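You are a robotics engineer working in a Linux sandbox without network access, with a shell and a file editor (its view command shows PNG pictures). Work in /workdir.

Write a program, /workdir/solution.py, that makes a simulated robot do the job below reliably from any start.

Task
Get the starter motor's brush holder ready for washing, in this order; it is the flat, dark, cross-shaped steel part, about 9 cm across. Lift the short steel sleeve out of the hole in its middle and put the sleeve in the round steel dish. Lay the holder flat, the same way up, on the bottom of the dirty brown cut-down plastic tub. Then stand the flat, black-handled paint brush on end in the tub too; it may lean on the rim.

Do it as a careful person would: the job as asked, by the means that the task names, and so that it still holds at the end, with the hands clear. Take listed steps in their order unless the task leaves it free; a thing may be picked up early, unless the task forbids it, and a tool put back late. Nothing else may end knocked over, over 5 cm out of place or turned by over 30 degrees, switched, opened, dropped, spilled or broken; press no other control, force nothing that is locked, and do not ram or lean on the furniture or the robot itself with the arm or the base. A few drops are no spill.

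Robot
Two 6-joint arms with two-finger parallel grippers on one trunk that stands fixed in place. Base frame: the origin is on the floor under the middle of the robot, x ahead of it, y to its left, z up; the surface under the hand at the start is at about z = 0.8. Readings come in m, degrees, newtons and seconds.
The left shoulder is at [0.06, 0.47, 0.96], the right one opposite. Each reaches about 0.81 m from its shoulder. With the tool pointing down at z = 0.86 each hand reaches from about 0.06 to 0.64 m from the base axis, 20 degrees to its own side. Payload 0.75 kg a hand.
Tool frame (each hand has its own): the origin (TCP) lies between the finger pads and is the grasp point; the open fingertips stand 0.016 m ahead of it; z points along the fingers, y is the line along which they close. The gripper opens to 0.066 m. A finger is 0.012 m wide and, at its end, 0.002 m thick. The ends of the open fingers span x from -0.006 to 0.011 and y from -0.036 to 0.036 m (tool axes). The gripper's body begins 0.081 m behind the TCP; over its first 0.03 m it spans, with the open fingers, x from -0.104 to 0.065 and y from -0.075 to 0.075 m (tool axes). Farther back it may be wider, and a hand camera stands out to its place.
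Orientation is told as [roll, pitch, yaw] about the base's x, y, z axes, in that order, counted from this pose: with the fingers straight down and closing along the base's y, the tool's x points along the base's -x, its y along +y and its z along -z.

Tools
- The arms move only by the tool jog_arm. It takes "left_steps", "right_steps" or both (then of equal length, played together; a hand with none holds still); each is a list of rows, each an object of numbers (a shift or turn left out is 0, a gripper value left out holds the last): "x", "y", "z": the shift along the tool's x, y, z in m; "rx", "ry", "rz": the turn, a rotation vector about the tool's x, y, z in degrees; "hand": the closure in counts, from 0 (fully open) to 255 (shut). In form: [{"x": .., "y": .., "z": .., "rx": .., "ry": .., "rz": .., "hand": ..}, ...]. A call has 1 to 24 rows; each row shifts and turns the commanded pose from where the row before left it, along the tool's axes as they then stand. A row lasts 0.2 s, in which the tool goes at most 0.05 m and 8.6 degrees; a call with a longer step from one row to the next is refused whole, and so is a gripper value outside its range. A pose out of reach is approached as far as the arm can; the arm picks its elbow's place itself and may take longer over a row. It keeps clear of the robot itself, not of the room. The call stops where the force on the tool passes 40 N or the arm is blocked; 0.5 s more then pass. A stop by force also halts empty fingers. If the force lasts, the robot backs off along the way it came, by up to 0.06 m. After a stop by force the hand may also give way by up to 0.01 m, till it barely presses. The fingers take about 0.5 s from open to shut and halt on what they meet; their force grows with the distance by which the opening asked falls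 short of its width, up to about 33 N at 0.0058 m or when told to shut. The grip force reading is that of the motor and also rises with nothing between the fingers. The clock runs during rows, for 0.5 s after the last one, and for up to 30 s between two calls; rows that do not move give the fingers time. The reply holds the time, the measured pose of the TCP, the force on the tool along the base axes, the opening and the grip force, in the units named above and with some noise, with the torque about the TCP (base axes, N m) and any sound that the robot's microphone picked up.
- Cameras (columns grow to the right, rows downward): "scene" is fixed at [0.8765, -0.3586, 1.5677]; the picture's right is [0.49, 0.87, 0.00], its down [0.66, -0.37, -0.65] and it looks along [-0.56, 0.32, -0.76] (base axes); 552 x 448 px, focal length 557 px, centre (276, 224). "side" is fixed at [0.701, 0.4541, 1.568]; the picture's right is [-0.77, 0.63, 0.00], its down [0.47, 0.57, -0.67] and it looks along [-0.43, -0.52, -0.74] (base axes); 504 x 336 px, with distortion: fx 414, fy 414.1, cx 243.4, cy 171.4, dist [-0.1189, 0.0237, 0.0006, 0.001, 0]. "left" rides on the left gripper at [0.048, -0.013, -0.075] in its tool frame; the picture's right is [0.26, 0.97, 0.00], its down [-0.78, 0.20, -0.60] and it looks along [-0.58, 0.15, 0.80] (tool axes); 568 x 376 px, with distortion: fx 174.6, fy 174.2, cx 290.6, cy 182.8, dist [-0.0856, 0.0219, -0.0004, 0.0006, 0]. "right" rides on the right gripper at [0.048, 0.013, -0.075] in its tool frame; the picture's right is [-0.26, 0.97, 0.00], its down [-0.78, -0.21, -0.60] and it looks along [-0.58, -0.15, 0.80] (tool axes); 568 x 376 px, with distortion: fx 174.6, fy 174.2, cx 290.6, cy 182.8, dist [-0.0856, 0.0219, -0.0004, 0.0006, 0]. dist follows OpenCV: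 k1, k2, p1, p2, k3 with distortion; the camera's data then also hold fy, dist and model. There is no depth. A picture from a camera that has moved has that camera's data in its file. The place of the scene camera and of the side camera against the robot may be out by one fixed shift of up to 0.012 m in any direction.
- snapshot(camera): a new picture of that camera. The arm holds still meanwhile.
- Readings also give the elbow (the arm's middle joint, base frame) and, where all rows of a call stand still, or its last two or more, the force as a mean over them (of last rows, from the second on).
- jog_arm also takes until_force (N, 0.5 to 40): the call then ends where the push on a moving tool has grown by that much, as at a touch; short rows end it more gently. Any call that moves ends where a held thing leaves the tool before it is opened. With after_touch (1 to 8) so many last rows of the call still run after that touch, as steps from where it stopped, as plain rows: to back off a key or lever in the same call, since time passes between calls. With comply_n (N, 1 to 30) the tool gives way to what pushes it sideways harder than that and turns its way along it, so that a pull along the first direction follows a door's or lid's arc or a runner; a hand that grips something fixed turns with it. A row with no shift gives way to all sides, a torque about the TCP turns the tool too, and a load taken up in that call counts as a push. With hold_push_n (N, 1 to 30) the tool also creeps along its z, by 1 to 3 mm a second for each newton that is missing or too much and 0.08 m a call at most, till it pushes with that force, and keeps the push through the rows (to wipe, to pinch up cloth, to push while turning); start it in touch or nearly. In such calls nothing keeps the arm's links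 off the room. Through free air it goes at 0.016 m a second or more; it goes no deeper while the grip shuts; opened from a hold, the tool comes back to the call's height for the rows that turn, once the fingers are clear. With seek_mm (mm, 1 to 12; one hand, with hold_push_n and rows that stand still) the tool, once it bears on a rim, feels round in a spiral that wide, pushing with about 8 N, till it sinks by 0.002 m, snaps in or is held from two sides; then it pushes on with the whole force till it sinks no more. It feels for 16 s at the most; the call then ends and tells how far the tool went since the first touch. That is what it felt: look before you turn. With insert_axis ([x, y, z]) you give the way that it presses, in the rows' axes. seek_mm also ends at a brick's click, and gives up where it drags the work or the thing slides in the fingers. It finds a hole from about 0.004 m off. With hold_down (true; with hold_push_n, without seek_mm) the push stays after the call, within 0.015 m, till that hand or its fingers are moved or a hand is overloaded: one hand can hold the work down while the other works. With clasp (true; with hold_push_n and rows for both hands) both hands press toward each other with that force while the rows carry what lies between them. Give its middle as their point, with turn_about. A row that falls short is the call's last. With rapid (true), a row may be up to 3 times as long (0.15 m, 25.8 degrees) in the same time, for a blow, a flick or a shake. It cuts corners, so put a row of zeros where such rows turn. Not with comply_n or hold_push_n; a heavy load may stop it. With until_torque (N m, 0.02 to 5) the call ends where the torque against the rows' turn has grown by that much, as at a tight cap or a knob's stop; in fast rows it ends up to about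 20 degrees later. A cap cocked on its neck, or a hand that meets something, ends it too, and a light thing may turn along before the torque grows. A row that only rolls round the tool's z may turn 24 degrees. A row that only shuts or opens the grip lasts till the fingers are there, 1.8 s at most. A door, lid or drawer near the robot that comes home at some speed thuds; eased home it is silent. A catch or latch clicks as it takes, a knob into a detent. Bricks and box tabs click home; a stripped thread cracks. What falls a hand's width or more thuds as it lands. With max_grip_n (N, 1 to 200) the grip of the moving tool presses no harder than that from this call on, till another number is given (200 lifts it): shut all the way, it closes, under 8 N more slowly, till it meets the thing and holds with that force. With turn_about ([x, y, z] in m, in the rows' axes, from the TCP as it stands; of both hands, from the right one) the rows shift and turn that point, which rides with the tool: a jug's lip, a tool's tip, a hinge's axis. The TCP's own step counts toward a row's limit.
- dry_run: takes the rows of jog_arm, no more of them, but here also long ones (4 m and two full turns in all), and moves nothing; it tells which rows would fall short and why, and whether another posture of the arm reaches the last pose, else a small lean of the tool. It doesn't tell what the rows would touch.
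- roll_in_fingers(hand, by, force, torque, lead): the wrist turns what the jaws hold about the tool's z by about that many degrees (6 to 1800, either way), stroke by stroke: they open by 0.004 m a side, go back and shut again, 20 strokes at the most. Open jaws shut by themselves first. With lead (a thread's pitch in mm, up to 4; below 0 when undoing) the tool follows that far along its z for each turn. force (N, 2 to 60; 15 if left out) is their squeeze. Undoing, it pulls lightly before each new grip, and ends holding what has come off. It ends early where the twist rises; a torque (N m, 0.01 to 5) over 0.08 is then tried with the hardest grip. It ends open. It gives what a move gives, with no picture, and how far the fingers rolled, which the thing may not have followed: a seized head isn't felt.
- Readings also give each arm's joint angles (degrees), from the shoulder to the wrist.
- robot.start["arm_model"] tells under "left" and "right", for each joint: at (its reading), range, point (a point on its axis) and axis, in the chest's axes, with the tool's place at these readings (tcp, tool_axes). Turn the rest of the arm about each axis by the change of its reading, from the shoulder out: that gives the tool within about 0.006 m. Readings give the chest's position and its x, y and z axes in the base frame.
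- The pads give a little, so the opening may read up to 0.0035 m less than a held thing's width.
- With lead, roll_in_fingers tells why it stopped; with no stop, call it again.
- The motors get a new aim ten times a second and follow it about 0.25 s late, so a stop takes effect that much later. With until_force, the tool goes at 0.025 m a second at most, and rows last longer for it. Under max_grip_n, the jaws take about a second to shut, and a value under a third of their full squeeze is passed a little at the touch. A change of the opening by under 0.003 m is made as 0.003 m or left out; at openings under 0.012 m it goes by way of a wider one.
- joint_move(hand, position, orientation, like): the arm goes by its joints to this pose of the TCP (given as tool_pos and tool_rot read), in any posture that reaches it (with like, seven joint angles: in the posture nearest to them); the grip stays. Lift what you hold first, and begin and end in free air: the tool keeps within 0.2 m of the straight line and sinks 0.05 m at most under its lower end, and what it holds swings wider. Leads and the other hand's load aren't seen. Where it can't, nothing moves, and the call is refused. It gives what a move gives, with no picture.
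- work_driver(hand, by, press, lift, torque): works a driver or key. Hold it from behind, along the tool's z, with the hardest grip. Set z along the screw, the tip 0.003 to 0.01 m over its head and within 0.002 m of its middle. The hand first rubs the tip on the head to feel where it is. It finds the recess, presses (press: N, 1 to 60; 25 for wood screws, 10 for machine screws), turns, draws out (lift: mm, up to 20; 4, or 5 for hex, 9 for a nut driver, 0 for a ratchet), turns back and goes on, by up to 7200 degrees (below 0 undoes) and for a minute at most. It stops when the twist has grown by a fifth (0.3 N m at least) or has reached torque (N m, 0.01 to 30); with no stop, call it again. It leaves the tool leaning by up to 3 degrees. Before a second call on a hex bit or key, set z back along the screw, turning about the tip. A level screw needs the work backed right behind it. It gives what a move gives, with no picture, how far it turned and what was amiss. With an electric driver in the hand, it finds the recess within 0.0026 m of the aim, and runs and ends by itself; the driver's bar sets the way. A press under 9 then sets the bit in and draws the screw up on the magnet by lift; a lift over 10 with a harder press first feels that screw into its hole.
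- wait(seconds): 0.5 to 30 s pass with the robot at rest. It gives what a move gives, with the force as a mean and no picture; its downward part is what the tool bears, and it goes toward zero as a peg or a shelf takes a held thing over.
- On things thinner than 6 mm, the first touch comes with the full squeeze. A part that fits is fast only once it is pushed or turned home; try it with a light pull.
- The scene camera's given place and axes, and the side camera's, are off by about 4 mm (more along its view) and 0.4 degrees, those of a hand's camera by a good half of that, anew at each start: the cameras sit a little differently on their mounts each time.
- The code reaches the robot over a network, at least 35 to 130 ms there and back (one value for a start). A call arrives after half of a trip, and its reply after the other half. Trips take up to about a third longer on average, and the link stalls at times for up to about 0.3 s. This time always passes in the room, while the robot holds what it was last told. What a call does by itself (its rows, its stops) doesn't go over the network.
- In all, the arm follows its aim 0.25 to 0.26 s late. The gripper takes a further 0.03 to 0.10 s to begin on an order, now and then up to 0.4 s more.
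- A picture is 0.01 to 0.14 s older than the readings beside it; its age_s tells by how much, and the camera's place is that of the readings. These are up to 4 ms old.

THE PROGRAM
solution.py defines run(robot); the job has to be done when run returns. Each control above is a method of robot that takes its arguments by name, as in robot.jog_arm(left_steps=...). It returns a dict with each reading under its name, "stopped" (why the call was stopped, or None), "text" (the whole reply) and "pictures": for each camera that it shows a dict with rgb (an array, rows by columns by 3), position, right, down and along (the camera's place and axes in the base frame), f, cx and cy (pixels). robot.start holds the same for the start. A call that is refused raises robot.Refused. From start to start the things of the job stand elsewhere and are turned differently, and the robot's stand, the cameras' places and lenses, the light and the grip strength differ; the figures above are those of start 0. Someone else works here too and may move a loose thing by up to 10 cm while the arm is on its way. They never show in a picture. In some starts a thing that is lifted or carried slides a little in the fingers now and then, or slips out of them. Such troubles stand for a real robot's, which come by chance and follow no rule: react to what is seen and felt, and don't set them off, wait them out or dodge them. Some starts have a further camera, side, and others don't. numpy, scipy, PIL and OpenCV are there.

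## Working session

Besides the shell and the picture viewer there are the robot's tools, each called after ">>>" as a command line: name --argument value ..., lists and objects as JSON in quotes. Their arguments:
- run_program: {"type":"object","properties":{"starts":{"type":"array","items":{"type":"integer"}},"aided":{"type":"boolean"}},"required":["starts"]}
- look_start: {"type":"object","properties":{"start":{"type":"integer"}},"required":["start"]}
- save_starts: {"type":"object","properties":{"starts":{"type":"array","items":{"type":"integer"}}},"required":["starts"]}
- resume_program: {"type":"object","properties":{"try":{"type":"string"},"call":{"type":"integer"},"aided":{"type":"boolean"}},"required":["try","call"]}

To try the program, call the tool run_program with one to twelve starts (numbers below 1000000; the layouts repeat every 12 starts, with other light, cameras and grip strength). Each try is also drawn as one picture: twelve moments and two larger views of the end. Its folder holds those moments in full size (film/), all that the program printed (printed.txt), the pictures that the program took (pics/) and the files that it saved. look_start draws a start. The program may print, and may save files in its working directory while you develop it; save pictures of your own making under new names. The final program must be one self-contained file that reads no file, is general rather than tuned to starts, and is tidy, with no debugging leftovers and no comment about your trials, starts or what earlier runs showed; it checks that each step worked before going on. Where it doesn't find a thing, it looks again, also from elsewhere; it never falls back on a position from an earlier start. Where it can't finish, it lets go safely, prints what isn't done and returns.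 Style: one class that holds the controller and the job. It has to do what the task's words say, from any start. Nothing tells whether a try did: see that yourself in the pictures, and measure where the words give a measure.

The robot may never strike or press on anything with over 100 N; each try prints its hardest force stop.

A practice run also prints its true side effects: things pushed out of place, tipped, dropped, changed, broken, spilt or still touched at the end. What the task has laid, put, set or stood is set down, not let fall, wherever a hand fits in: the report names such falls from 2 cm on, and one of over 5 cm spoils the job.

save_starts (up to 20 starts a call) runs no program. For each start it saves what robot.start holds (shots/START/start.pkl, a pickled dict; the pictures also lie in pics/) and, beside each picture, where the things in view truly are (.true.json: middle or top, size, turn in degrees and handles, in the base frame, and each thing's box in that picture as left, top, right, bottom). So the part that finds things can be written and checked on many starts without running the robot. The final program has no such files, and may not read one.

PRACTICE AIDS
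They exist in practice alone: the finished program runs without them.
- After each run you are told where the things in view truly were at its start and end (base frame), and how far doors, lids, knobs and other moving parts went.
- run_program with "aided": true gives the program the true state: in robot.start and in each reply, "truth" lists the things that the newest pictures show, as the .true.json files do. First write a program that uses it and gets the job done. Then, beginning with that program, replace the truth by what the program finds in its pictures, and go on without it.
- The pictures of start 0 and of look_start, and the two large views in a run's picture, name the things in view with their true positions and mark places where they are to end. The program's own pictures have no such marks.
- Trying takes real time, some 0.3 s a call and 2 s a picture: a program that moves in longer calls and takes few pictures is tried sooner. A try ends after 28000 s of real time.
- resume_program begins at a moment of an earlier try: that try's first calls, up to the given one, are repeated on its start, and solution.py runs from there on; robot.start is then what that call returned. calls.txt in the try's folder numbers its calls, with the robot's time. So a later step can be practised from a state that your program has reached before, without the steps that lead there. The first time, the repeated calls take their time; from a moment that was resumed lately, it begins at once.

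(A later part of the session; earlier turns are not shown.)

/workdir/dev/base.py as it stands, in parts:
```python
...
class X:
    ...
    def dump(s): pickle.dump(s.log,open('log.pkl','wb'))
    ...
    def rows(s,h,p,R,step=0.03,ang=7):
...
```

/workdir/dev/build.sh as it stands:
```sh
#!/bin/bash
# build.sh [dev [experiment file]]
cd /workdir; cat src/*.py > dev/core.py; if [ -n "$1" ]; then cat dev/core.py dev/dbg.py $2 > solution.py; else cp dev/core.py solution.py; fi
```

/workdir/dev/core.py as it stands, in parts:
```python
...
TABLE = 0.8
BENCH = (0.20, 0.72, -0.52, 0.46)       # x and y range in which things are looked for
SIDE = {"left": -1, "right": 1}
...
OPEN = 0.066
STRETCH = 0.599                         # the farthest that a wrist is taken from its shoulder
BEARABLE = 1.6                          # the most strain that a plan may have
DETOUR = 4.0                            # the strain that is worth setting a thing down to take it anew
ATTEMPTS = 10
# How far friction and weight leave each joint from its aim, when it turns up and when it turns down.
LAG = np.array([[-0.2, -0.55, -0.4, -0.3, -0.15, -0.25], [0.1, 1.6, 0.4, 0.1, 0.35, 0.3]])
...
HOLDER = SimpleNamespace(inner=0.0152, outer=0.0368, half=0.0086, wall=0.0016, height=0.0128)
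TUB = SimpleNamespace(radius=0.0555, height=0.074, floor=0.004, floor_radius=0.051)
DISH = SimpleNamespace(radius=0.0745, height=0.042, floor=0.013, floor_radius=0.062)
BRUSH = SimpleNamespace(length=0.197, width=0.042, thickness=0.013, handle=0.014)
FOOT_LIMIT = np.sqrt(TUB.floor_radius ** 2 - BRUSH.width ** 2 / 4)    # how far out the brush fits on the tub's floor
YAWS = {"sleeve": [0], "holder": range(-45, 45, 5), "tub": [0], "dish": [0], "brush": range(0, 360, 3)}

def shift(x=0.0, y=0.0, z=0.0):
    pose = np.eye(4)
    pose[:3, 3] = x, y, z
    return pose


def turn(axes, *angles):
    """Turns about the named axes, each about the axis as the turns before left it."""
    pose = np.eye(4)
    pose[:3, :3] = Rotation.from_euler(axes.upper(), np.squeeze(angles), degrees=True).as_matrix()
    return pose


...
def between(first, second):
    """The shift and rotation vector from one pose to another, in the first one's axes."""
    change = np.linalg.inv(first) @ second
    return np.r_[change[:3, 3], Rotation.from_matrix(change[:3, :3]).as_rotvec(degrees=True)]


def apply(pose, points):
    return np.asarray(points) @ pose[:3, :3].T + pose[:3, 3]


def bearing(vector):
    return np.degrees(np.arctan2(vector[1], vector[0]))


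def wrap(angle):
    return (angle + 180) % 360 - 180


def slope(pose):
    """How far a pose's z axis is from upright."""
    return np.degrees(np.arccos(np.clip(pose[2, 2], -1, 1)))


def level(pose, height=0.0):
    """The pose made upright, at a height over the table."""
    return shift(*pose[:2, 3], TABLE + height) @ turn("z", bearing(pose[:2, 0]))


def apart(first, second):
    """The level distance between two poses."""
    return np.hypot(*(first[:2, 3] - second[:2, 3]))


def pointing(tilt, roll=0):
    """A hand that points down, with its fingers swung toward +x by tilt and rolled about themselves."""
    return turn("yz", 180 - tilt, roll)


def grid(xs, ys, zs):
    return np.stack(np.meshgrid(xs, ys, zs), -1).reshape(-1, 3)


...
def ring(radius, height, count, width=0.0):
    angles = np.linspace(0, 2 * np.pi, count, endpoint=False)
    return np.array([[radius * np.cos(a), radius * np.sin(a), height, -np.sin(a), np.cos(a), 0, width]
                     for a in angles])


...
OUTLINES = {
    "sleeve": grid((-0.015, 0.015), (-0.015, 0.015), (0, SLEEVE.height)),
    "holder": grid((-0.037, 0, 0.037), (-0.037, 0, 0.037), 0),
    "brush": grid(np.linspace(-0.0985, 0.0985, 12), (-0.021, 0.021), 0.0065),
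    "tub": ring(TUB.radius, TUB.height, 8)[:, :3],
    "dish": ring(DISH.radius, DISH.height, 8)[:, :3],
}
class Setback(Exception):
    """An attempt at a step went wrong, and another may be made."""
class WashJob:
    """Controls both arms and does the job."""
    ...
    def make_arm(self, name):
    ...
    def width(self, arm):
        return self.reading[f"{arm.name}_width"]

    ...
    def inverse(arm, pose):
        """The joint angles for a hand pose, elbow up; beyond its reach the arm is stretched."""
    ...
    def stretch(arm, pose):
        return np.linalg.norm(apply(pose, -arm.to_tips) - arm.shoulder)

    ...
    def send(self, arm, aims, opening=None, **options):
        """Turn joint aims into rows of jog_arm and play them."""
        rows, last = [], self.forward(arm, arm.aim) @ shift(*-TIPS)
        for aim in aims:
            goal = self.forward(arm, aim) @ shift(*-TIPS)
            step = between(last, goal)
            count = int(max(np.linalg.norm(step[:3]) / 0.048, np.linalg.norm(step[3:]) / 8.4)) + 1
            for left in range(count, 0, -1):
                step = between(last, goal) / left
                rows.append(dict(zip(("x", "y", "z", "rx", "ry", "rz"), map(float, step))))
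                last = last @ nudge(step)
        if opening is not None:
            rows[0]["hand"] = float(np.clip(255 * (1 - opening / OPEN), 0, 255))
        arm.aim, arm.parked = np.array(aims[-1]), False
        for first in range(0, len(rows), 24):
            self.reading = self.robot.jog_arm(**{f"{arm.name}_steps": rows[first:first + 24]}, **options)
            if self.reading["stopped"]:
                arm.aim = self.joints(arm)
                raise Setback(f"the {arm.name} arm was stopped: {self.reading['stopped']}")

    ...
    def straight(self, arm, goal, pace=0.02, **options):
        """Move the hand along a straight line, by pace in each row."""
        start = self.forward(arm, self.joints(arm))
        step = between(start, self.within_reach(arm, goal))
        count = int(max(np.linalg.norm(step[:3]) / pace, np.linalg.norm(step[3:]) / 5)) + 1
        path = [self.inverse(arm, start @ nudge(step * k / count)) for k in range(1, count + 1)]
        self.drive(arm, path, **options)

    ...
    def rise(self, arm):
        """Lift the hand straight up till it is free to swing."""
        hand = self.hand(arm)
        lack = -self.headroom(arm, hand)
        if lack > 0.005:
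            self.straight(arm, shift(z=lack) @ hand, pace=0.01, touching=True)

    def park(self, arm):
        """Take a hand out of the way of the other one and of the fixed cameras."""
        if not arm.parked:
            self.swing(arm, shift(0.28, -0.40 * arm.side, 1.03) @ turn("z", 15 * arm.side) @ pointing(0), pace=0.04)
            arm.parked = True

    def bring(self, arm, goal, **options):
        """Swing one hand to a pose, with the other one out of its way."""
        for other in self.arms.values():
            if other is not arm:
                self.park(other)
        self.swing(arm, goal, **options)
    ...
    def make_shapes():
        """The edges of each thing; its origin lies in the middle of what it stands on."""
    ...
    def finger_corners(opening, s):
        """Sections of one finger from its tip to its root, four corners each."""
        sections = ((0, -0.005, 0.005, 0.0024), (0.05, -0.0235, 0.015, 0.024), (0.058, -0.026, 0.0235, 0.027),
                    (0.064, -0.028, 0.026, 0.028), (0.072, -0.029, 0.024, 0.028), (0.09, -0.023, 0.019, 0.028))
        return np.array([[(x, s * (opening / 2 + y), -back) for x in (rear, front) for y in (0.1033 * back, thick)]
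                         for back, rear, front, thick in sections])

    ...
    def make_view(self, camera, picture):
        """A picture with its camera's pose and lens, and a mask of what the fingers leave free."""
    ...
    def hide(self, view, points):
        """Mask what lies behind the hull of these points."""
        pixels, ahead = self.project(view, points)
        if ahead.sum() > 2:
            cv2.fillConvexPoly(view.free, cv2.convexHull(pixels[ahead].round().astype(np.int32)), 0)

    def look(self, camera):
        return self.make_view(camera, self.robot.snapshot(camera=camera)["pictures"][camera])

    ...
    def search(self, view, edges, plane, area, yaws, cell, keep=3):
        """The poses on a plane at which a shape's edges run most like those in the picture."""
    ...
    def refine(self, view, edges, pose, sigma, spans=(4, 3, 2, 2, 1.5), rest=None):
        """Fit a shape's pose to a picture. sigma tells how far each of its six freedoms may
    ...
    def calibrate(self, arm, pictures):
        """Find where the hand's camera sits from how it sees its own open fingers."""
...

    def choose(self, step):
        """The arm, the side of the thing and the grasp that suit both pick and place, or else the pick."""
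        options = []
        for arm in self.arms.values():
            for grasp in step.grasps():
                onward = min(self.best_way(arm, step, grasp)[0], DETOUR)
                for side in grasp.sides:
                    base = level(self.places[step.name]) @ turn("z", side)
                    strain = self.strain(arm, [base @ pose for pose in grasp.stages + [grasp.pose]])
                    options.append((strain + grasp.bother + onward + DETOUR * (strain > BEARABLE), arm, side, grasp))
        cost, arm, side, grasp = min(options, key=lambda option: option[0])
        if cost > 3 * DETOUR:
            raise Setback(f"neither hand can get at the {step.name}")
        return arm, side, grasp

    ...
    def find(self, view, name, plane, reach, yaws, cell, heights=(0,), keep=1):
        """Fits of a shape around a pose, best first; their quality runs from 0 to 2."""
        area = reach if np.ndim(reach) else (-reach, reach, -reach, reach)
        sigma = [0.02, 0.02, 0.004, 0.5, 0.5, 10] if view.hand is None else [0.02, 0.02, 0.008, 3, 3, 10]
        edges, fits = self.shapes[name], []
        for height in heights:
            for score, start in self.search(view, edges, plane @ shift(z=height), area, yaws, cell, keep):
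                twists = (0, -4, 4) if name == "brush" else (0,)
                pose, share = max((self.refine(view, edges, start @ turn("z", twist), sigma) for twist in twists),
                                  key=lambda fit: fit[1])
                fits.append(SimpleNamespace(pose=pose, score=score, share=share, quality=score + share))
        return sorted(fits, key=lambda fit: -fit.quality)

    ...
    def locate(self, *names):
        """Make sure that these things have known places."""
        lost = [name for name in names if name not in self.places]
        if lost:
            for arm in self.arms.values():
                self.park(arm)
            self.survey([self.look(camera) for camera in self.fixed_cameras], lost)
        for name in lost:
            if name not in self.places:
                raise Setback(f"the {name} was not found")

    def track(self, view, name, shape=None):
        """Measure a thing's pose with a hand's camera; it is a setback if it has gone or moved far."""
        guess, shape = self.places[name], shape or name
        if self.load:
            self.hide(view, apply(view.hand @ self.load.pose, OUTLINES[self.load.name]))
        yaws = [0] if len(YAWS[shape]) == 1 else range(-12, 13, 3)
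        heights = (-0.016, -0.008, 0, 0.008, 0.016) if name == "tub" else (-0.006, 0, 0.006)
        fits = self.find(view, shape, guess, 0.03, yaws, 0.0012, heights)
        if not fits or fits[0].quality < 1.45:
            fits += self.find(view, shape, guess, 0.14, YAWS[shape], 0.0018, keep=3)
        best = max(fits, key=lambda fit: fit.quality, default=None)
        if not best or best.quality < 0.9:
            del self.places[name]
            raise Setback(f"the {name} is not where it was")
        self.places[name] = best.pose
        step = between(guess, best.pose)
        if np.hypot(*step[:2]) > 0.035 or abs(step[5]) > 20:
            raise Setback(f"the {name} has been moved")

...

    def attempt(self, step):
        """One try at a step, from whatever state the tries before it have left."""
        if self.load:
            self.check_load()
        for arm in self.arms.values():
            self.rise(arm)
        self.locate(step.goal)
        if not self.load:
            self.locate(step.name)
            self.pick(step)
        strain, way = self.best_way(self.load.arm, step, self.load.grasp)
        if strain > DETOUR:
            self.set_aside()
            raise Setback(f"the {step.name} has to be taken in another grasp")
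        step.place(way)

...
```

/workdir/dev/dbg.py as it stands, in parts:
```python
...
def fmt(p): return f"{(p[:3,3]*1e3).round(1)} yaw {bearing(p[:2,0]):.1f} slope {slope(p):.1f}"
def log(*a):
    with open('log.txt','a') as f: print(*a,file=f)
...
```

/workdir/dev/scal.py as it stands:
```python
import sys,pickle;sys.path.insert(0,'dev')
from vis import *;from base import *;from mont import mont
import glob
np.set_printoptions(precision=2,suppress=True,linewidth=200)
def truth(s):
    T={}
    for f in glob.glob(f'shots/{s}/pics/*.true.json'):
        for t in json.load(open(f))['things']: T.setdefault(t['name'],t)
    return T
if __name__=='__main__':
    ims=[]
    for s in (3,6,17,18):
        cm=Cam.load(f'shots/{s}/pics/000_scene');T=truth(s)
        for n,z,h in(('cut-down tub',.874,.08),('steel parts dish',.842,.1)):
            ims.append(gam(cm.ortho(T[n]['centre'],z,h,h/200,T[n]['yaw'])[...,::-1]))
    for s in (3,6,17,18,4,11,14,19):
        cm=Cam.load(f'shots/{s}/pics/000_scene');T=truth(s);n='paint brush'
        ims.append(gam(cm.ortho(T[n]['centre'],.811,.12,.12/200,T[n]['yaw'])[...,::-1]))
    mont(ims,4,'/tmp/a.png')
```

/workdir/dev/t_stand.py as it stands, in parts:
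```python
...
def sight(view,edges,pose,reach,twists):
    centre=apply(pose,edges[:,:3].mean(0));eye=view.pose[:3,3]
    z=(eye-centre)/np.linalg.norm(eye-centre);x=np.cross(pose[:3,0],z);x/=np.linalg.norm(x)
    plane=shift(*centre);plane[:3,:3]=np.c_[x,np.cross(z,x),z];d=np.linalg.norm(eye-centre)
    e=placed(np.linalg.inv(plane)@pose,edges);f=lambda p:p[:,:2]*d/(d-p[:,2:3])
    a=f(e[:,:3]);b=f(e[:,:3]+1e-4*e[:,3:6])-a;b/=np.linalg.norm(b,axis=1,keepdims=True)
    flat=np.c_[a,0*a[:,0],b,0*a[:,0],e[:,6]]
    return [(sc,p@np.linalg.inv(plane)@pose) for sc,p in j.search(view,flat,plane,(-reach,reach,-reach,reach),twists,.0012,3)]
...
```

```bash
cd /workdir && cat > src/10_init.py <<'E'

    def __init__(self, robot):
        self.robot = robot
        self.reading = robot.start
        self.shapes = self.make_shapes()
        self.arms = {name: self.make_arm(name) for name in SIDE}
        self.cameras = list(robot.start["pictures"])
        self.places = {}        # the pose in which each thing was last seen
        self.lost = {"dish", "tub", "holder", "brush"}      # the things that have to be looked for
        self.bench = []         # points at which things were seen to lie on the bench
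        self.load = None        # what a hand holds, and how
        self.bed = None         # the holder's pose in the tub
E
cat > src/40_plan.py <<'E'

    # ---------------------------------------------------------------- planning

    def hand_points(self, arm):
        """Points on the half open fingers, on their rail and on the two camera housings."""
        fingers = [np.linspace(near, far, 5).reshape(-1, 3) for corners in (self.finger_corners(0.04, s) for s in (-1, 1))
                   for near, far in zip(corners, corners[1:])]
        plates = [grid(np.linspace(*xs, 6), np.linspace(*ys, count), -back) for xs, ys, count, back in (
            ((-0.0335, 0.0205), (-0.075, 0.075), 16, 0.092),
            ((0.0385, 0.0605), (0.002 * arm.side, 0.024 * arm.side), 3, 0.088),
            ((-0.1135, -0.0535), (-0.023, 0.023), 6, 0.124))]
        return np.vstack(fingers + plates)

    def cups(self):
        return [(self.places[name], cup) for name, cup in (("tub", TUB), ("dish", DISH)) if name in self.places]

    def resting(self, name):
        """A thing's pose, made level unless it leans."""
        place = self.places[name]
        return place if slope(place) > LEANING else level(place)

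    def headroom(self, arm, pose):
        """How far a hand and its load are over the least height at which they may travel."""
        points = arm.points
        if self.load and self.load.arm is arm:
            points = np.vstack([points, apply(self.load.pose, OUTLINES[self.load.name])])
        points = apply(pose, points)
        ground = np.full(len(points), 0.04)
        for place, cup in self.cups():
            beside = np.hypot(*(points - place[:3, 3])[:, :2].T) - cup.radius - 0.035
            if cup is TUB:
                beside = np.minimum(beside, place[0, 3] + cup.radius - points[:, 0])    # unknown things lie behind it
            ground = np.maximum(ground, cup.height + 0.024 - np.maximum(beside, 0))
        if "brush" in self.places and not self.load:
            tip = apply(self.places["brush"], (-BRUSH.length / 2, 0, 0))
            beside = np.hypot(*(points - tip)[:, :2].T) - 0.04
            ground = np.maximum(ground, tip[2] - TABLE + 0.024 - 3 * np.maximum(beside, 0))
        return (points[:, 2] - TABLE - ground).min()

    def clearance(self, arm, pose):
        """The least distance of a hand from the walls of the tub and the dish, and of its body from the table."""
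        points = apply(pose, arm.points) - [0, 0, TABLE]
        gaps = [points[arm.points[:, 2] < -0.08, 2].min()]
        for place, cup in self.cups():
            beside = np.hypot(*(points - place[:3, 3])[:, :2].T) - cup.radius
            gaps.append(np.hypot(beside, np.maximum(points[:, 2] - cup.height, 0)).min())
        return min(gaps)

    def strain(self, arm, poses, tight=False):
        """How hard a series of hand poses is: near 0 if easy, and over 1 if it asks too much of the
        arm's reach or joints or, unless it is meant to be tight, leaves too little room. Turning
        the joints far counts too, as that changes the error of their readings."""
        joints = np.array([self.inverse(arm, pose) for pose in poses])
        slack = np.minimum(joints - arm.limits[:, 0], arm.limits[:, 1] - joints)[:, [0, 1, 3, 4, 5]].min()
        room = 1 if tight else min(self.clearance(arm, pose) for pose in poses)
        parts = [(max(self.stretch(arm, pose) for pose in poses) - 0.53) / (STRETCH + 0.004 - 0.53),
                 (30 - slack) / 24, (30 - joints[:, 4].min()) / 22, (0.025 - room) / 0.02]
        return (np.maximum(parts, 0) ** 4).sum() + (np.ptp(joints, axis=0).max() / 120) ** 2

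    def best_way(self, arm, step, grasp):
        """The easiest way to put a thing in its place from this grasp, and its strain."""
        goal = level(self.places[step.goal])

        def cost(bother, way):
            poses = [goal @ pose @ grasp.pose for pose in way]
            twist = self.inverse(arm, poses[0])[5] - self.joints(arm)[5] if self.load else 0
            return bother + self.strain(arm, poses, tight=step.name == "holder") + (twist / 400) ** 2

        return min(((cost(bother, way), way) for bother, way in step.ways(grasp)),
                   key=lambda option: option[0], default=(np.inf, None))

    def prospects(self, step):
        """Each arm and grasp, with how much harder it makes the placing than the best of them."""
        options = [(arm, grasp, self.best_way(arm, step, grasp)[0]) for arm in self.arms.values() for grasp in step.grasps()]
        least = min(strain for _, _, strain in options)
        if least > HOPELESS:
            raise Setback(f"neither hand can get at the {step.goal}")
        return [(arm, grasp, strain - least) for arm, grasp, strain in options]

    def best_grasp(self, place, prospects):
        """The cost, arm, side of the thing and grasp that suit both pick and place, or else the pick."""
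        options = []
        for arm, grasp, onward in prospects:
            for side in grasp.sides:
                strain = self.strain(arm, [place @ turn("z", side) @ pose for pose in grasp.stages + [grasp.pose]])
                cost = strain + grasp.bother + min(onward, DETOUR) + DETOUR * (strain > BEARABLE)
                options.append((cost, arm, side, grasp))
        return min(options, key=lambda option: option[0])

    def free_spots(self, name):
        """Poses between the places where things were seen to lie, each with a cost for being crowded."""
        others = np.vstack([apply(place, OUTLINES[other]) for other, place in self.places.items() if other != name])
        points = {tuple(np.round((share * first + (1 - share) * second) / 0.03) * 0.03)
                  for first in self.bench for second in self.bench for share in (0.25, 0.5)}
        spots = [shift(*point, TABLE) @ turn("z", yaw) for point in sorted(points) for yaw in range(0, 360, 30)]
        rooms = [distance.cdist(apply(spot, OUTLINES[name])[:, :2], others[:, :2]).min() for spot in spots]
        return [((max(0.06 - room, 0) / 0.015) ** 2, spot) for room, spot in zip(rooms, spots) if room > 0.03]

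    def lookouts(self, point, elevation, span):
        """The free arms' poses from which their cameras have a point in plain view, easiest first,
        each with the bearing of the camera from the point."""
        options = []
        for arm in self.arms.values():
            if self.load and self.load.arm is arm:
                continue
            for azimuth in range(0, 360, 30):
                for roll in range(0, 360, 45):
                    pose = shift(*point) @ turn("zy", azimuth, -90 - elevation) @ shift(z=-span) \
                        @ turn("zx", roll, -18) @ np.linalg.inv(arm.mount)
                    strain = self.strain(arm, [pose])
                    if strain < 1 and self.headroom(arm, pose) > 0:
                        travel = np.abs(self.inverse(arm, pose) - self.joints(arm)).max()
                        options.append((strain + travel / 100 + arm.parked, arm, azimuth, pose))
        return [option[1:] for option in sorted(options, key=lambda option: option[0])]
E
cat > src/50_find.py <<'E'

    # ---------------------------------------------------------------- finding things

    def find(self, view, name, plane, reach, yaws, cell, heights=(0,), keep=1):
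        """Fits of a shape around a pose, best first; their quality runs from 0 to 2."""
        area = reach if np.ndim(reach) else (-reach, reach, -reach, reach)
        sigma = [0.02, 0.02, 0.004, 0.5, 0.5, 10] if view.hand is None else [0.02, 0.02, 0.008, 3, 3, 10]
        edges, fits = self.shapes[name], []
        for height in heights:
            for score, start in self.search(view, edges, plane @ shift(z=height), area, yaws, cell, keep):
                twists = (0, -4, 4) if name == "brush" else (0,)
                pose, share = max((self.refine(view, edges, start @ turn("z", twist), sigma) for twist in twists),
                                  key=lambda fit: fit[1])
                fits.append(SimpleNamespace(pose=pose, score=score, share=share, quality=score + share))
        return sorted(fits, key=lambda fit: -fit.quality)

    def glances(self, point, elevation, span, count):
        """Hand cameras' views of a point, each from another side."""
        taken = []
        for arm, azimuth, pose in self.lookouts(point, elevation, span):
            if len(taken) < count and all(abs(wrap(azimuth - other)) > 50 for other in taken):
                taken.append(azimuth)
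                self.bring(arm, pose, opening=OPEN)
                yield self.look(arm.name)

    def survey(self, views, name):
        """Look for a lost thing all over the bench in these views, and tell if it was found."""
        others = [(place, cup) for place, cup in self.cups() if place is not self.places.get(name)]
        fits = [fit for view in views for fit in self.find(view, name, shift(z=TABLE), BENCH, YAWS[name], 0.002, keep=4)
                if all(apart(fit.pose, place) > cup.radius for place, cup in others)]
        best = max(fits, key=lambda fit: fit.quality, default=None)
        if not best or best.quality < SURE:
            return False
        self.places[name] = level(best.pose)
        self.bench.append(best.pose[:2, 3])
        self.lost.discard(name)
        return True

    def locate(self, name):
        """Find a thing if it is lost: near its last place, in all cameras, then from all over the bench."""
        def seen_around(point, count):
            return any(self.survey([view], name) for view in self.glances((*point, TABLE), 70, 0.26, count))

        if name not in self.lost or name in self.places and seen_around(self.places[name][:2, 3], 1):
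            return
        for arm in self.arms.values():
            self.park(arm)
        if self.survey([self.look(camera) for camera in self.cameras], name):
            return
        if not any(seen_around((np.mean(BENCH[:2]), y), 2) for y in np.linspace(*BENCH[2:], 6)[1:-1]):
            raise Setback(f"the {name} was not found")

    def track(self, view, name):
        """Measure a thing's pose with a hand's camera; it is a setback if it has gone or moved far."""
        guess = self.places[name]
        if self.load:
            self.hide(view, apply(view.hand @ self.load.pose, OUTLINES[self.load.name]))
        yaws = [0] if len(YAWS[name]) == 1 else range(-12, 13, 3)
        heights = (-0.016, -0.008, 0, 0.008, 0.016) if name == "tub" else (-0.006, 0, 0.006)
        fits = self.find(view, name, guess, 0.03, yaws, 0.0012, heights)
        if not fits or fits[0].quality < 1.45:
            fits += self.find(view, name, guess, 0.14, YAWS[name], 0.0018, keep=3)
        best = max(fits, key=lambda fit: fit.quality, default=None)
        if not best or best.quality < LIKELY:
            self.lost.add(name)
            raise Setback(f"the {name} is not where it was")
        self.places[name] = best.pose
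        step = between(guess, best.pose)
        if np.hypot(*step[:2]) > 0.04 or abs(step[5]) > 20:
            raise Setback(f"the {name} has been moved")

    def find_in(self, view, name, goal, cup, yaws):
        """The pose of a thing that lies on a cup's floor, seen from the cup, or None."""
        self.track(view, goal)
        floor = self.places[goal] @ shift(z=cup.floor)
        for fit in self.find(view, name, floor, cup.floor_radius, yaws, 0.0012, keep=3):
            pose = np.linalg.inv(floor) @ fit.pose
            if fit.quality > SURE and np.hypot(*pose[:2, 3]) < cup.floor_radius and abs(pose[2, 3]) < 0.012 and slope(pose) < 10:
                self.places[name] = fit.pose
                self.lost.discard(name)
                return pose
        return None

    def find_standing(self, view):
        """The pose of the brush if it leans in the tub, seen from the tub, or None."""
        self.track(view, "tub")
        tub, edges, starts = self.places["tub"], self.shapes["brush"], []
        for azimuth in range(0, 360, 15):
            for lean in (8, 16, 27, 40, 52):
                out = RIM_LIMIT - BRUSH.thickness / 2 - (TUB.height - TUB.floor) * np.tan(np.radians(lean))
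                for face in (0, 180):
                    pose = tub @ turn("z", azimuth) @ standing(out, 0, lean, face)
                    eye = apply(np.linalg.inv(pose), view.pose[:3, 3])
                    if eye[2] > 0.45 * np.linalg.norm(eye):
                        starts += self.search(view, edges, pose, (-0.012, 0.012, -0.02, 0.02), range(-12, 13, 3), 0.0015, 1)
        fits = [(score + share, pose) for score, start in sorted(starts, key=lambda start: -start[0])[:8]
                for pose, share in [self.refine(view, edges, start, [0.01, 0.01, 0.004, 6, 4, 6])]]
        quality, pose = max(fits, key=lambda fit: fit[0], default=(0, None))
        if quality < LIKELY:
            return None
        self.places["brush"] = pose
        self.lost.discard("brush")
        return np.linalg.inv(tub) @ pose
E
cat > src/60_job.py <<'E'

    # ---------------------------------------------------------------- handling

    def pick(self, step, prospects):
        """Close in on a thing, looking again at each stage, then grip it and lift it."""
        name, mark = step.name, self.mark(step.name)
        cost, arm, side, grasp = self.best_grasp(self.resting(mark), prospects)
        if cost > HOPELESS:
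            raise Setback(f"neither hand can get at the {name}")
        self.places[mark] = self.resting(mark) @ turn("z", side)
        self.bring(arm, self.places[mark] @ grasp.stages[0], opening=grasp.opening)
        self.track(self.look(arm.name), mark)
        for stage, pace in zip(grasp.stages[1:], (0.012, 0.006)):
            self.straight(arm, self.places[mark] @ stage, pace)
            self.track(self.look(arm.name), mark)
        place = self.places[mark]
        self.straight(arm, place @ grasp.pose, 0.003, touching=True)
        self.fingers(arm, 0, max_grip_n=15)
        self.places[name] = place
        if abs(self.width(arm) - grasp.width) > 0.003:
            self.lost.add(name)
            self.fingers(arm, min(self.width(arm) + 0.008, grasp.opening))
            raise Setback(f"the fingers missed the {name}")
        self.load = SimpleNamespace(name=name, arm=arm, grasp=grasp, pose=np.linalg.inv(grasp.pose))
        self.carry(place @ shift(z=0.03), 0.004, touching=True)
        self.rise(arm)

    def mark(self, name):
        """What is looked at to find a thing: until it is taken out, the sleeve goes with the holder."""
        return "holder" if name == "sleeve" and name not in self.places else name

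    def check_load(self):
        load = self.load
        if self.width(load.arm) < load.grasp.width - 0.004:
            self.load = None
            self.places[load.name] = level(self.hand(load.arm) @ load.pose)
            self.lost.add(load.name)
            raise Setback(f"the {load.name} slipped out of the fingers")

    def carry(self, pose, pace=None, **options):
        """Take the held thing to a pose: by a swing, or straight at a given pace."""
        arm, goal = self.load.arm, pose @ np.linalg.inv(self.load.pose)
        if pace:
            self.straight(arm, goal, pace, **options)
        else:
            self.bring(arm, goal)
        self.check_load()

    def release(self, opening):
        load, self.load = self.load, None
        self.places[load.name] = self.hand(load.arm) @ load.pose
        self.fingers(load.arm, opening)

    def set_aside(self, prospects=()):
        """Set the held thing down on a free part of the bench, where it can be taken in a better grasp."""
        arm, grasp, name = self.load.arm, self.load.grasp, self.load.name
        options = []
        for crowding, spot in self.free_spots(name):
            poses = [spot @ shift(z=z) @ grasp.pose for z in (0, 0.06)]
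            travel = np.abs(self.inverse(arm, poses[1]) - self.joints(arm)).max()
            options.append((crowding + self.strain(arm, poses) + (travel / 100) ** 2 + 3 * apart(spot, self.places[name]), spot))
        options.sort(key=lambda option: option[0])
        wanted = [prospect for prospect in prospects if prospect[2] < 1]
        if wanted:
            options = [(cost + self.best_grasp(spot, wanted)[0], spot) for cost, spot in options[:80]]
        spot = min(options, key=lambda option: option[0])[1]
        self.carry(spot @ shift(z=0.06))
        self.carry(spot @ shift(z=-0.004), 0.004, touching=True)
        self.release(grasp.opening)
        self.rise(arm)

    # ---------------------------------------------------------------- the sleeve

    @staticmethod
    def sleeve_grasps():
        """Across the sleeve, with the fingers in two of the holder's open channels."""
        return [SimpleNamespace(pose=shift(z=0.008) @ pointing(tilt, roll), sides=range(0, 360, 90),
                                stages=[shift(z=z) @ pointing(tilt, roll) for z in (0.09, 0.04, 0.024)],
                                opening=0.046, width=0.0297, bother=((tilt - 20) / 25) ** 2 + roll / 600)
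                for tilt in (10, 20, 28, 36) for roll in (0, 180)]

    @staticmethod
    def sleeve_ways(grasp):
        return [(0, [turn("z", yaw) @ shift(z=z) for z in (0.07, 0.028, DISH.floor - 0.002)]) for yaw in range(0, 360, 20)]

    def place_sleeve(self, way):
        arm, grasp = self.load.arm, self.load.grasp
        self.carry(self.places["dish"] @ way[0])
        self.track(self.look(arm.name), "dish")
        self.carry(self.places["dish"] @ way[1], 0.01)
        self.track(self.look(arm.name), "dish")
        dish = self.places["dish"]
        self.carry(dish @ way[2], 0.004, touching=True)
        self.release(grasp.opening)
        self.straight(arm, dish @ way[0] @ shift(z=0.01) @ grasp.pose, 0.01)

    def sleeve_is_placed(self, view):
        return self.find_in(view, "sleeve", "dish", DISH, [0]) is not None

    # ---------------------------------------------------------------- the holder

    @staticmethod
    def holder_grasps():
        """Across the channel that lies ahead of the hand, with the finger tips down on the plate."""
        return [SimpleNamespace(pose=shift(0.028, 0, 0.002) @ pointing(tilt, roll), sides=range(0, 360, 90),
                                stages=[shift(0.028 - back * (roll > 0), 0, z) @ pointing(tilt, roll)
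                                        for back, z in ((0.04, 0.095), (0.03, 0.05), (0.005, 0.024))],
                                opening=0.034, width=0.0166, bother=((tilt - 27) / 20) ** 2, tilt=tilt, roll=roll)
                for tilt in (20, 26, 30) for roll in (0, 180)]

    @staticmethod
    def holder_ways(grasp):
        """Down through the tub's mouth with the fingers in its middle; the camera has to be on top."""
        if not grasp.roll or grasp.tilt < 25:
            return []
        stages = ((-0.03, 0.1), (-0.006, 0.08), (0, 0.035), (0.007, 0.014), (0.01, -0.002))
        return [(0, [turn("z", yaw) @ shift(x, 0, TUB.floor + z) for x, z in stages]) for yaw in range(-90, 91, 5)]

    def place_holder(self, way):
        arm, grasp = self.load.arm, self.load.grasp
        self.carry(self.places["tub"] @ way[0])
        self.track(self.look(arm.name), "tub")
        self.carry(self.places["tub"] @ way[1], 0.008)
        self.track(self.look(arm.name), "tub")
        tub = self.places["tub"]
        for pose, pace in zip(way[2:], (0.008, 0.005, 0.003)):
            self.carry(tub @ pose, pace, touching=pace < 0.008)
        self.release(0.024)
        self.straight(arm, tub @ way[-1] @ shift(z=0.03) @ grasp.pose, 0.005, touching=True)
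        self.straight(arm, tub @ way[1] @ shift(z=0.02) @ grasp.pose, 0.01)
        self.straight(arm, tub @ way[0] @ shift(z=0.01) @ grasp.pose, 0.01)

    def holder_is_placed(self, view):
        self.bed = self.find_in(view, "holder", "tub", TUB, YAWS["holder"])
        return self.bed is not None

    # ---------------------------------------------------------------- the brush

    @staticmethod
    def brush_grasps():
        """Across the handle, close to the head."""
        return [SimpleNamespace(pose=shift(-0.04, 0, 0.006) @ pointing(tilt, roll), sides=[0],
                                stages=[shift(-0.04 + (ahead if roll else -ahead), 0, z) @ pointing(tilt, roll)
                                        for ahead, z in ((0.03, 0.13), (0.02, 0.06), (0, 0.026))],
                                opening=0.04, width=0.0132, bother=((tilt - 34) / 25) ** 2, tilt=tilt, roll=roll)
                for tilt in (-15, 8, 17, 26, 35) for roll in (0, 180)]

    def gap(self, azimuth):
        """The room for the brush's foot between the holder and the tub's wall, in this direction."""
        corners = np.vstack([apply(turn("z", -azimuth) @ self.bed @ turn("z", side),
                                   grid(HOLDER.outer, (-HOLDER.half, HOLDER.half), 0)) for side in range(0, 360, 90)])
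        return FOOT_LIMIT - corners[np.abs(corners[:, 1]) < BRUSH.width / 2 + 0.008, 0].max()

    def brush_ways(self, grasp):
        """Bristles down along the wall into the gap beside the holder, which then keeps the foot from
        sliding, and back against the rim. The camera has to be on the bristles' side to see the tub."""
        if not grasp.roll or grasp.tilt < 15:
            return []
        dip = grasp.tilt - 43
        poses = [standing(*stage) for stage in ((0.022, 0.1, dip), (0.022, 0.03, dip), (0.044, 0.022, -2),
                                                (0.043, 0.003, -2), (0.034, 0.004, 10), (0.034, -0.003, 10))]
        return [((max(0.022 - self.gap(azimuth), 0) / 0.006) ** 2,
                 [turn("z", azimuth) @ pose for pose in
                  [shift(0.07, aside, 0.23) @ turn("z", 180) @ pointing(42) @ np.linalg.inv(grasp.pose)] + poses])
                for azimuth in range(0, 360, 10) if self.gap(azimuth) > 0.01 for aside in (-0.085, 0.085)]

    def place_brush(self, way):
        arm, grasp = self.load.arm, self.load.grasp
        self.carry(self.places["tub"] @ way[0])
        self.watch(arm)
        self.carry(self.places["tub"] @ way[1], 0.012)
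        self.carry(self.places["tub"] @ way[2], 0.008)
        self.watch(arm)
        tub = self.places["tub"]
        for pose in way[3:]:
            self.carry(tub @ pose, 0.003, touching=True)
            self.note(arm)
        self.release(grasp.opening)
        self.straight(arm, self.hand(arm) @ shift(z=-0.1), 0.008)

    def watch(self, arm):
        self.track(self.look(arm.name), "tub")

    def note(self, arm):
        pass

    def brush_is_placed(self, view):
        pose = self.find_standing(view)
        return pose is not None and -pose[2, 0] > np.cos(np.radians(STEEPEST))

    # ---------------------------------------------------------------- the job

    def is_placed(self, step, arm=None):
        """Look whether a thing is in its place: with the hand that put it there, then from other sides."""
        point = apply(level(self.places[step.goal]), (0, 0, step.sight[0]))
        if arm and step.is_placed(self.look(arm.name)):
            return True
        self.lost.add(step.name)
        return any(step.is_placed(view) for view in self.glances(point, *step.sight[1:], 2))

    def attempt(self, step):
        """One try at a step, from whatever state the tries before it have left."""
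        if self.load:
            self.check_load()
        for arm in self.arms.values():
            self.rise(arm)
        self.locate(step.goal)
        prospects = self.prospects(step)
        if not self.load:
            if step.name in self.lost and step.name in self.places and self.is_placed(step):
                return
            self.locate(self.mark(step.name))
            self.pick(step, prospects)
        arm, grasp = self.load.arm, self.load.grasp
        if not any(other is arm and np.allclose(choice.pose, grasp.pose) and onward < DETOUR for other, choice, onward in prospects):
            self.set_aside(prospects)
            raise Setback(f"the {step.name} has to be taken in another grasp")
        step.place(self.best_way(arm, step, grasp)[1])
        if not self.is_placed(step, arm):
            raise Setback(f"the {step.name} was not seen in its place")

    def work(self):
        start = self.robot.start["pictures"]
        for arm in self.arms.values():
            self.calibrate(arm, [start[arm.name]])
        views = [self.make_view(camera, start[camera]) for camera in self.cameras]
        for name in ("dish", "tub", "holder", "brush"):
            self.survey(views, name)
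        steps = [SimpleNamespace(name="sleeve", goal="dish", grasps=self.sleeve_grasps, ways=self.sleeve_ways,
                                 place=self.place_sleeve, is_placed=self.sleeve_is_placed, sight=(0.02, 70, 0.2)),
                 SimpleNamespace(name="holder", goal="tub", grasps=self.holder_grasps, ways=self.holder_ways,
                                 place=self.place_holder, is_placed=self.holder_is_placed, sight=(0.04, 72, 0.17)),
                 SimpleNamespace(name="brush", goal="tub", grasps=self.brush_grasps, ways=self.brush_ways,
                                 place=self.place_brush, is_placed=self.brush_is_placed, sight=(0.1, 35, 0.28))]
        while steps:
            for _ in range(ATTEMPTS):
                try:
                    self.attempt(steps[0])
                    break
                except Setback as setback:
                    print(f"Trying again: {setback}.")
            else:
                break
            steps.pop(0)
        for arm in self.arms.values():
            try:
                self.rise(arm)
                self.park(arm)
            except Setback:
                pass
        for step in steps:
            print(f"Not done: the {step.name} is not in the {step.goal}.")


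def run(robot):
    WashJob(robot).work()
E
python - <<'E'
def sub(f,a,b):
    s=open(f).read();assert s.count(a)==1,(f,a,s.count(a));open(f,'w').write(s.replace(a,b))
sub('src/00_head.py','ATTEMPTS = 10\n','''HOPELESS = 14.0                         # the strain from which nothing is tried
SURE, LIKELY = 1.35, 1.05               # the quality of a fit that finds a thing, and that follows it
LEANING = 20                            # from this slope on, a thing does not lie flat
STEEPEST = 35                           # the most that the brush may lean
ATTEMPTS = 8
''')
sub('src/00_head.py','YAWS = {','RIM_LIMIT = 0.0495                      # and how far out at its rim\nYAWS = {')
sub('src/00_head.py','def grid(','''def standing(out, height, lean, face=0):
    """The brush with its foot in the tub, so far out along x and up from the floor, leaning toward +x."""
    return shift(out, 0, TUB.floor + height) @ turn("yzy", lean, face, 90) @ shift(-BRUSH.length / 2, 0, -BRUSH.thickness / 2)


def grid(''')
sub('src/00_head.py','ring(TUB.radius, TUB.height, 8)','ring(TUB.radius, TUB.height, 16)')
sub('src/00_head.py','ring(DISH.radius, DISH.height, 8)','ring(DISH.radius, DISH.height, 16)')
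sub('src/20_arm.py','''        hand = self.hand(arm)
        lack = -self.headroom(arm, hand)
        if lack > 0.005:
            self.straight(arm, shift(z=lack) @ hand, pace=0.01, touching=True)
''','''        for _ in range(3):
            hand = self.hand(arm)
            lack = -self.headroom(arm, hand)
            if lack > 0.003:
                self.straight(arm, shift(z=lack + 0.004) @ hand, pace=0.01, touching=True)
''')
sub('src/20_arm.py','''            self.reading = self.robot.jog_arm(**{f"{arm.name}_steps": rows[first:first + 24]}, **options)
''','''            self.reading = self.robot.jog_arm(**{f"{arm.name}_steps": rows[first:first + 24]}, **options)
''')
s=open('dev/dbg.py').read()
i=s.index('    def choose(');j=s.index('    def attempt(')
s=s[:i]+'''    def pick(s,step,P):
        m=s.mark(step.name);c,arm,side,g=s.best_grasp(s.resting(m),P);b=s.resting(m)@turn('z',side)
        log(f"PLAN {step.name} {arm.name} side {side} tilt {180-slope(g.pose):.0f} flip {int(g.pose[0,0]>0)} pick {s.strain(arm,[b@p for p in g.stages+[g.pose]]):.2f} place {s.best_way(arm,step,g)[0]:.2f}");super().pick(step,P)
    DR=[]
    def drive(s,arm,path,opening=None,touching=False,**k):
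        b=s.joints(arm);super().drive(arm,path,opening,touching,**k)
        s.DR.append(dict(arm=arm.name,call=s.robot.n,before=b,path=np.array(path),aim=arm.aim.copy(),after=s.joints(arm),touching=touching,load=s.load and s.load.name,F=s.reading[arm.name+'_contact_force']));_pickle.dump(s.DR,open('drives.pkl','wb'))
    def find_in(s,*a):
        p=super().find_in(*a);log('   IN',a[1],fmt(p) if p is not None else None);return p
    def find_standing(s,v):
        t=_time.time();p=super().find_standing(v);log('   STANDING',p is not None and f"lean {np.degrees(np.arccos(-p[2,0])):.1f} centre {apply(p,(0,0,.0065))*1e3}",f'{_time.time()-t:.1f}s');return p
    def note(s,arm):
        T=s.robot.TR;M=np.linalg.inv(s.places['tub'])@s.hand(arm)@s.load.pose;foot=apply(M,(.0985,0,.0065));c=apply(M,(0,0,.0065));t=''
        if 'brush' in T: t=f"| centre err {1e3*(c-np.array(T['brush']['centre'])+[*T['tub']['centre'][:2],TABLE])} lean err {slope(M)-T['brush']['tilt']:.1f}"
        log('   NOTE foot r %.1f z %.1f az %.0f lean %.1f'%(1e3*np.hypot(*foot[:2]),1e3*foot[2]-4,bearing(foot),slope(M)-90),t)
    def watch(s,arm):
        super().watch(arm);s.note(arm)
'''+s[j:]
open('dev/dbg.py','w').write(s)
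E
cat > dev/t_plan.py <<'E'
import sys,pickle,time;sys.path.insert(0,'dev')
from core import *
from scal import truth
np.set_printoptions(precision=1,suppress=True,linewidth=200)
NM={'holder':'brush holder','tub':'cut-down tub','dish':'steel parts dish','brush':'paint brush'}
for s in map(int,sys.argv[1:]):
    st=pickle.load(open(f'shots/{s}/start.pkl','rb'));j=WashJob(SimpleNamespace(start=st));T=truth(s)
    for k,n in NM.items(): j.places[k]=shift(*T[n]['centre'][:2],TABLE)@turn('z',T[n]['yaw'] if k=='brush' else 0)
    o=[]
    for n,goal in(('sleeve','dish'),('holder','tub'),('brush','tub')):
        step=SimpleNamespace(name=n,goal=goal,grasps=getattr(j,n+'_grasps'),ways=getattr(j,n+'_ways'));m=j.mark(n)
        t=time.time();_,arm,side,g=j.best_grasp(j.resting(m),j.prospects(step));b=j.resting(m)@turn('z',side);c,way=j.best_way(arm,step,g)
        o.append(f"{n[0]} {arm.name[0]} tilt {180-slope(g.pose):2.0f} f{int(g.pose[0,0]>0)} {j.strain(arm,[b@p for p in g.stages+[g.pose]]):.2f} {c:.2f} {time.time()-t:.1f}s")
        if n=="brush" and way: a=bearing(way[1][:2,3]);o.append(f"az {a:.0f} gap {j.gap(a):.4f} {j.inverse(arm,j.places[goal]@way[0]@g.pose)[3:].round()} {j.inverse(arm,j.places[goal]@way[-1]@g.pose)[2:].round()}")
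        if n=='holder' and way: j.bed=way[-1]
    print(s,' | '.join(o))
E
dev/build.sh dev; python dev/t_plan.py 0 1 2 3 4 5 6 7 8 9 10 11
```

```text
0 s l tilt 28 f0 0.08 0.01 0.2s | h r tilt 30 f1 0.01 1.15 0.1s | b r tilt 35 f1 0.15 0.51 0.3s | az -110 gap 0.0204 [ 28.  48. -44.] [  93.   90.   38. -111.]
1 s l tilt 36 f0 0.58 0.26 0.2s | h r tilt 30 f1 0.01 0.04 0.1s | b r tilt 26 f1 0.23 0.59 0.3s | az -10 gap 0.0016 [-41.  66.  76.] [ 87. -85.  68. 120.]
2 s r tilt 28 f0 0.01 0.02 0.2s | h r tilt 26 f1 0.01 0.02 0.1s | b r tilt 35 f1 0.02 0.37 0.3s | az 160 gap 0.0204 [-42.  78.  88.] [ 72. -68.  78. 110.]
3 s l tilt 20 f0 0.04 0.00 0.2s | h r tilt 30 f1 0.01 0.09 0.1s | b r tilt 35 f1 0.03 0.46 0.3s | az -160 gap 0.0204 [-32.  61.  53.] [105. -98.  36. 120.]
4 s l tilt 20 f0 0.02 0.01 0.2s | h l tilt 30 f1 0.03 1.73 0.1s | b r tilt 35 f1 0.02 1.88 0.3s | az -160 gap 0.0171 [-23.  49.  36.] [ 86. -88.  34. 106.]
5 s l tilt 28 f0 0.20 0.01 0.2s | h r tilt 26 f1 0.01 0.02 0.1s | b r tilt 35 f1 0.08 0.37 0.3s | az 160 gap 0.0204 [-42.  78.  88.] [ 72. -68.  78. 110.]
6 s l tilt 20 f0 0.04 0.00 0.1s | h r tilt 30 f1 0.01 0.09 0.1s | b r tilt 17 f0 0.11 inf 0.3s
7 s l tilt 28 f0 0.20 0.01 0.1s | h r tilt 26 f1 0.01 0.02 0.1s | b r tilt 35 f1 0.02 0.36 0.3s | az 160 gap 0.0204 [-42.  78.  88.] [ 72. -68.  78. 110.]
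8 s l tilt 28 f0 0.06 0.01 0.2s | h r tilt 30 f1 0.27 2.06 0.1s | b r tilt 26 f1 1.11 1.36 0.3s | az 10 gap 0.0032 [-28.  49.  44.] [  94. -106.   44.  127.]
9 s l tilt 28 f0 0.08 0.01 0.1s | h r tilt 30 f1 0.01 1.17 0.1s | b r tilt 35 f1 0.03 0.51 0.3s | az -110 gap 0.0204 [ 28.  48. -44.] [  93.   90.   38. -111.]
10 s l tilt 28 f0 0.07 0.01 0.1s | h r tilt 26 f1 0.01 0.02 0.1s | b r tilt 17 f0 0.05 inf 0.3s
11 s l tilt 20 f0 0.02 0.01 0.2s | h l tilt 30 f1 0.03 1.72 0.1s | b r tilt 35 f1 0.01 1.88 0.3s | az -160 gap 0.0171 [-23.  49.  36.] [ 86. -88.  34. 106.]
```

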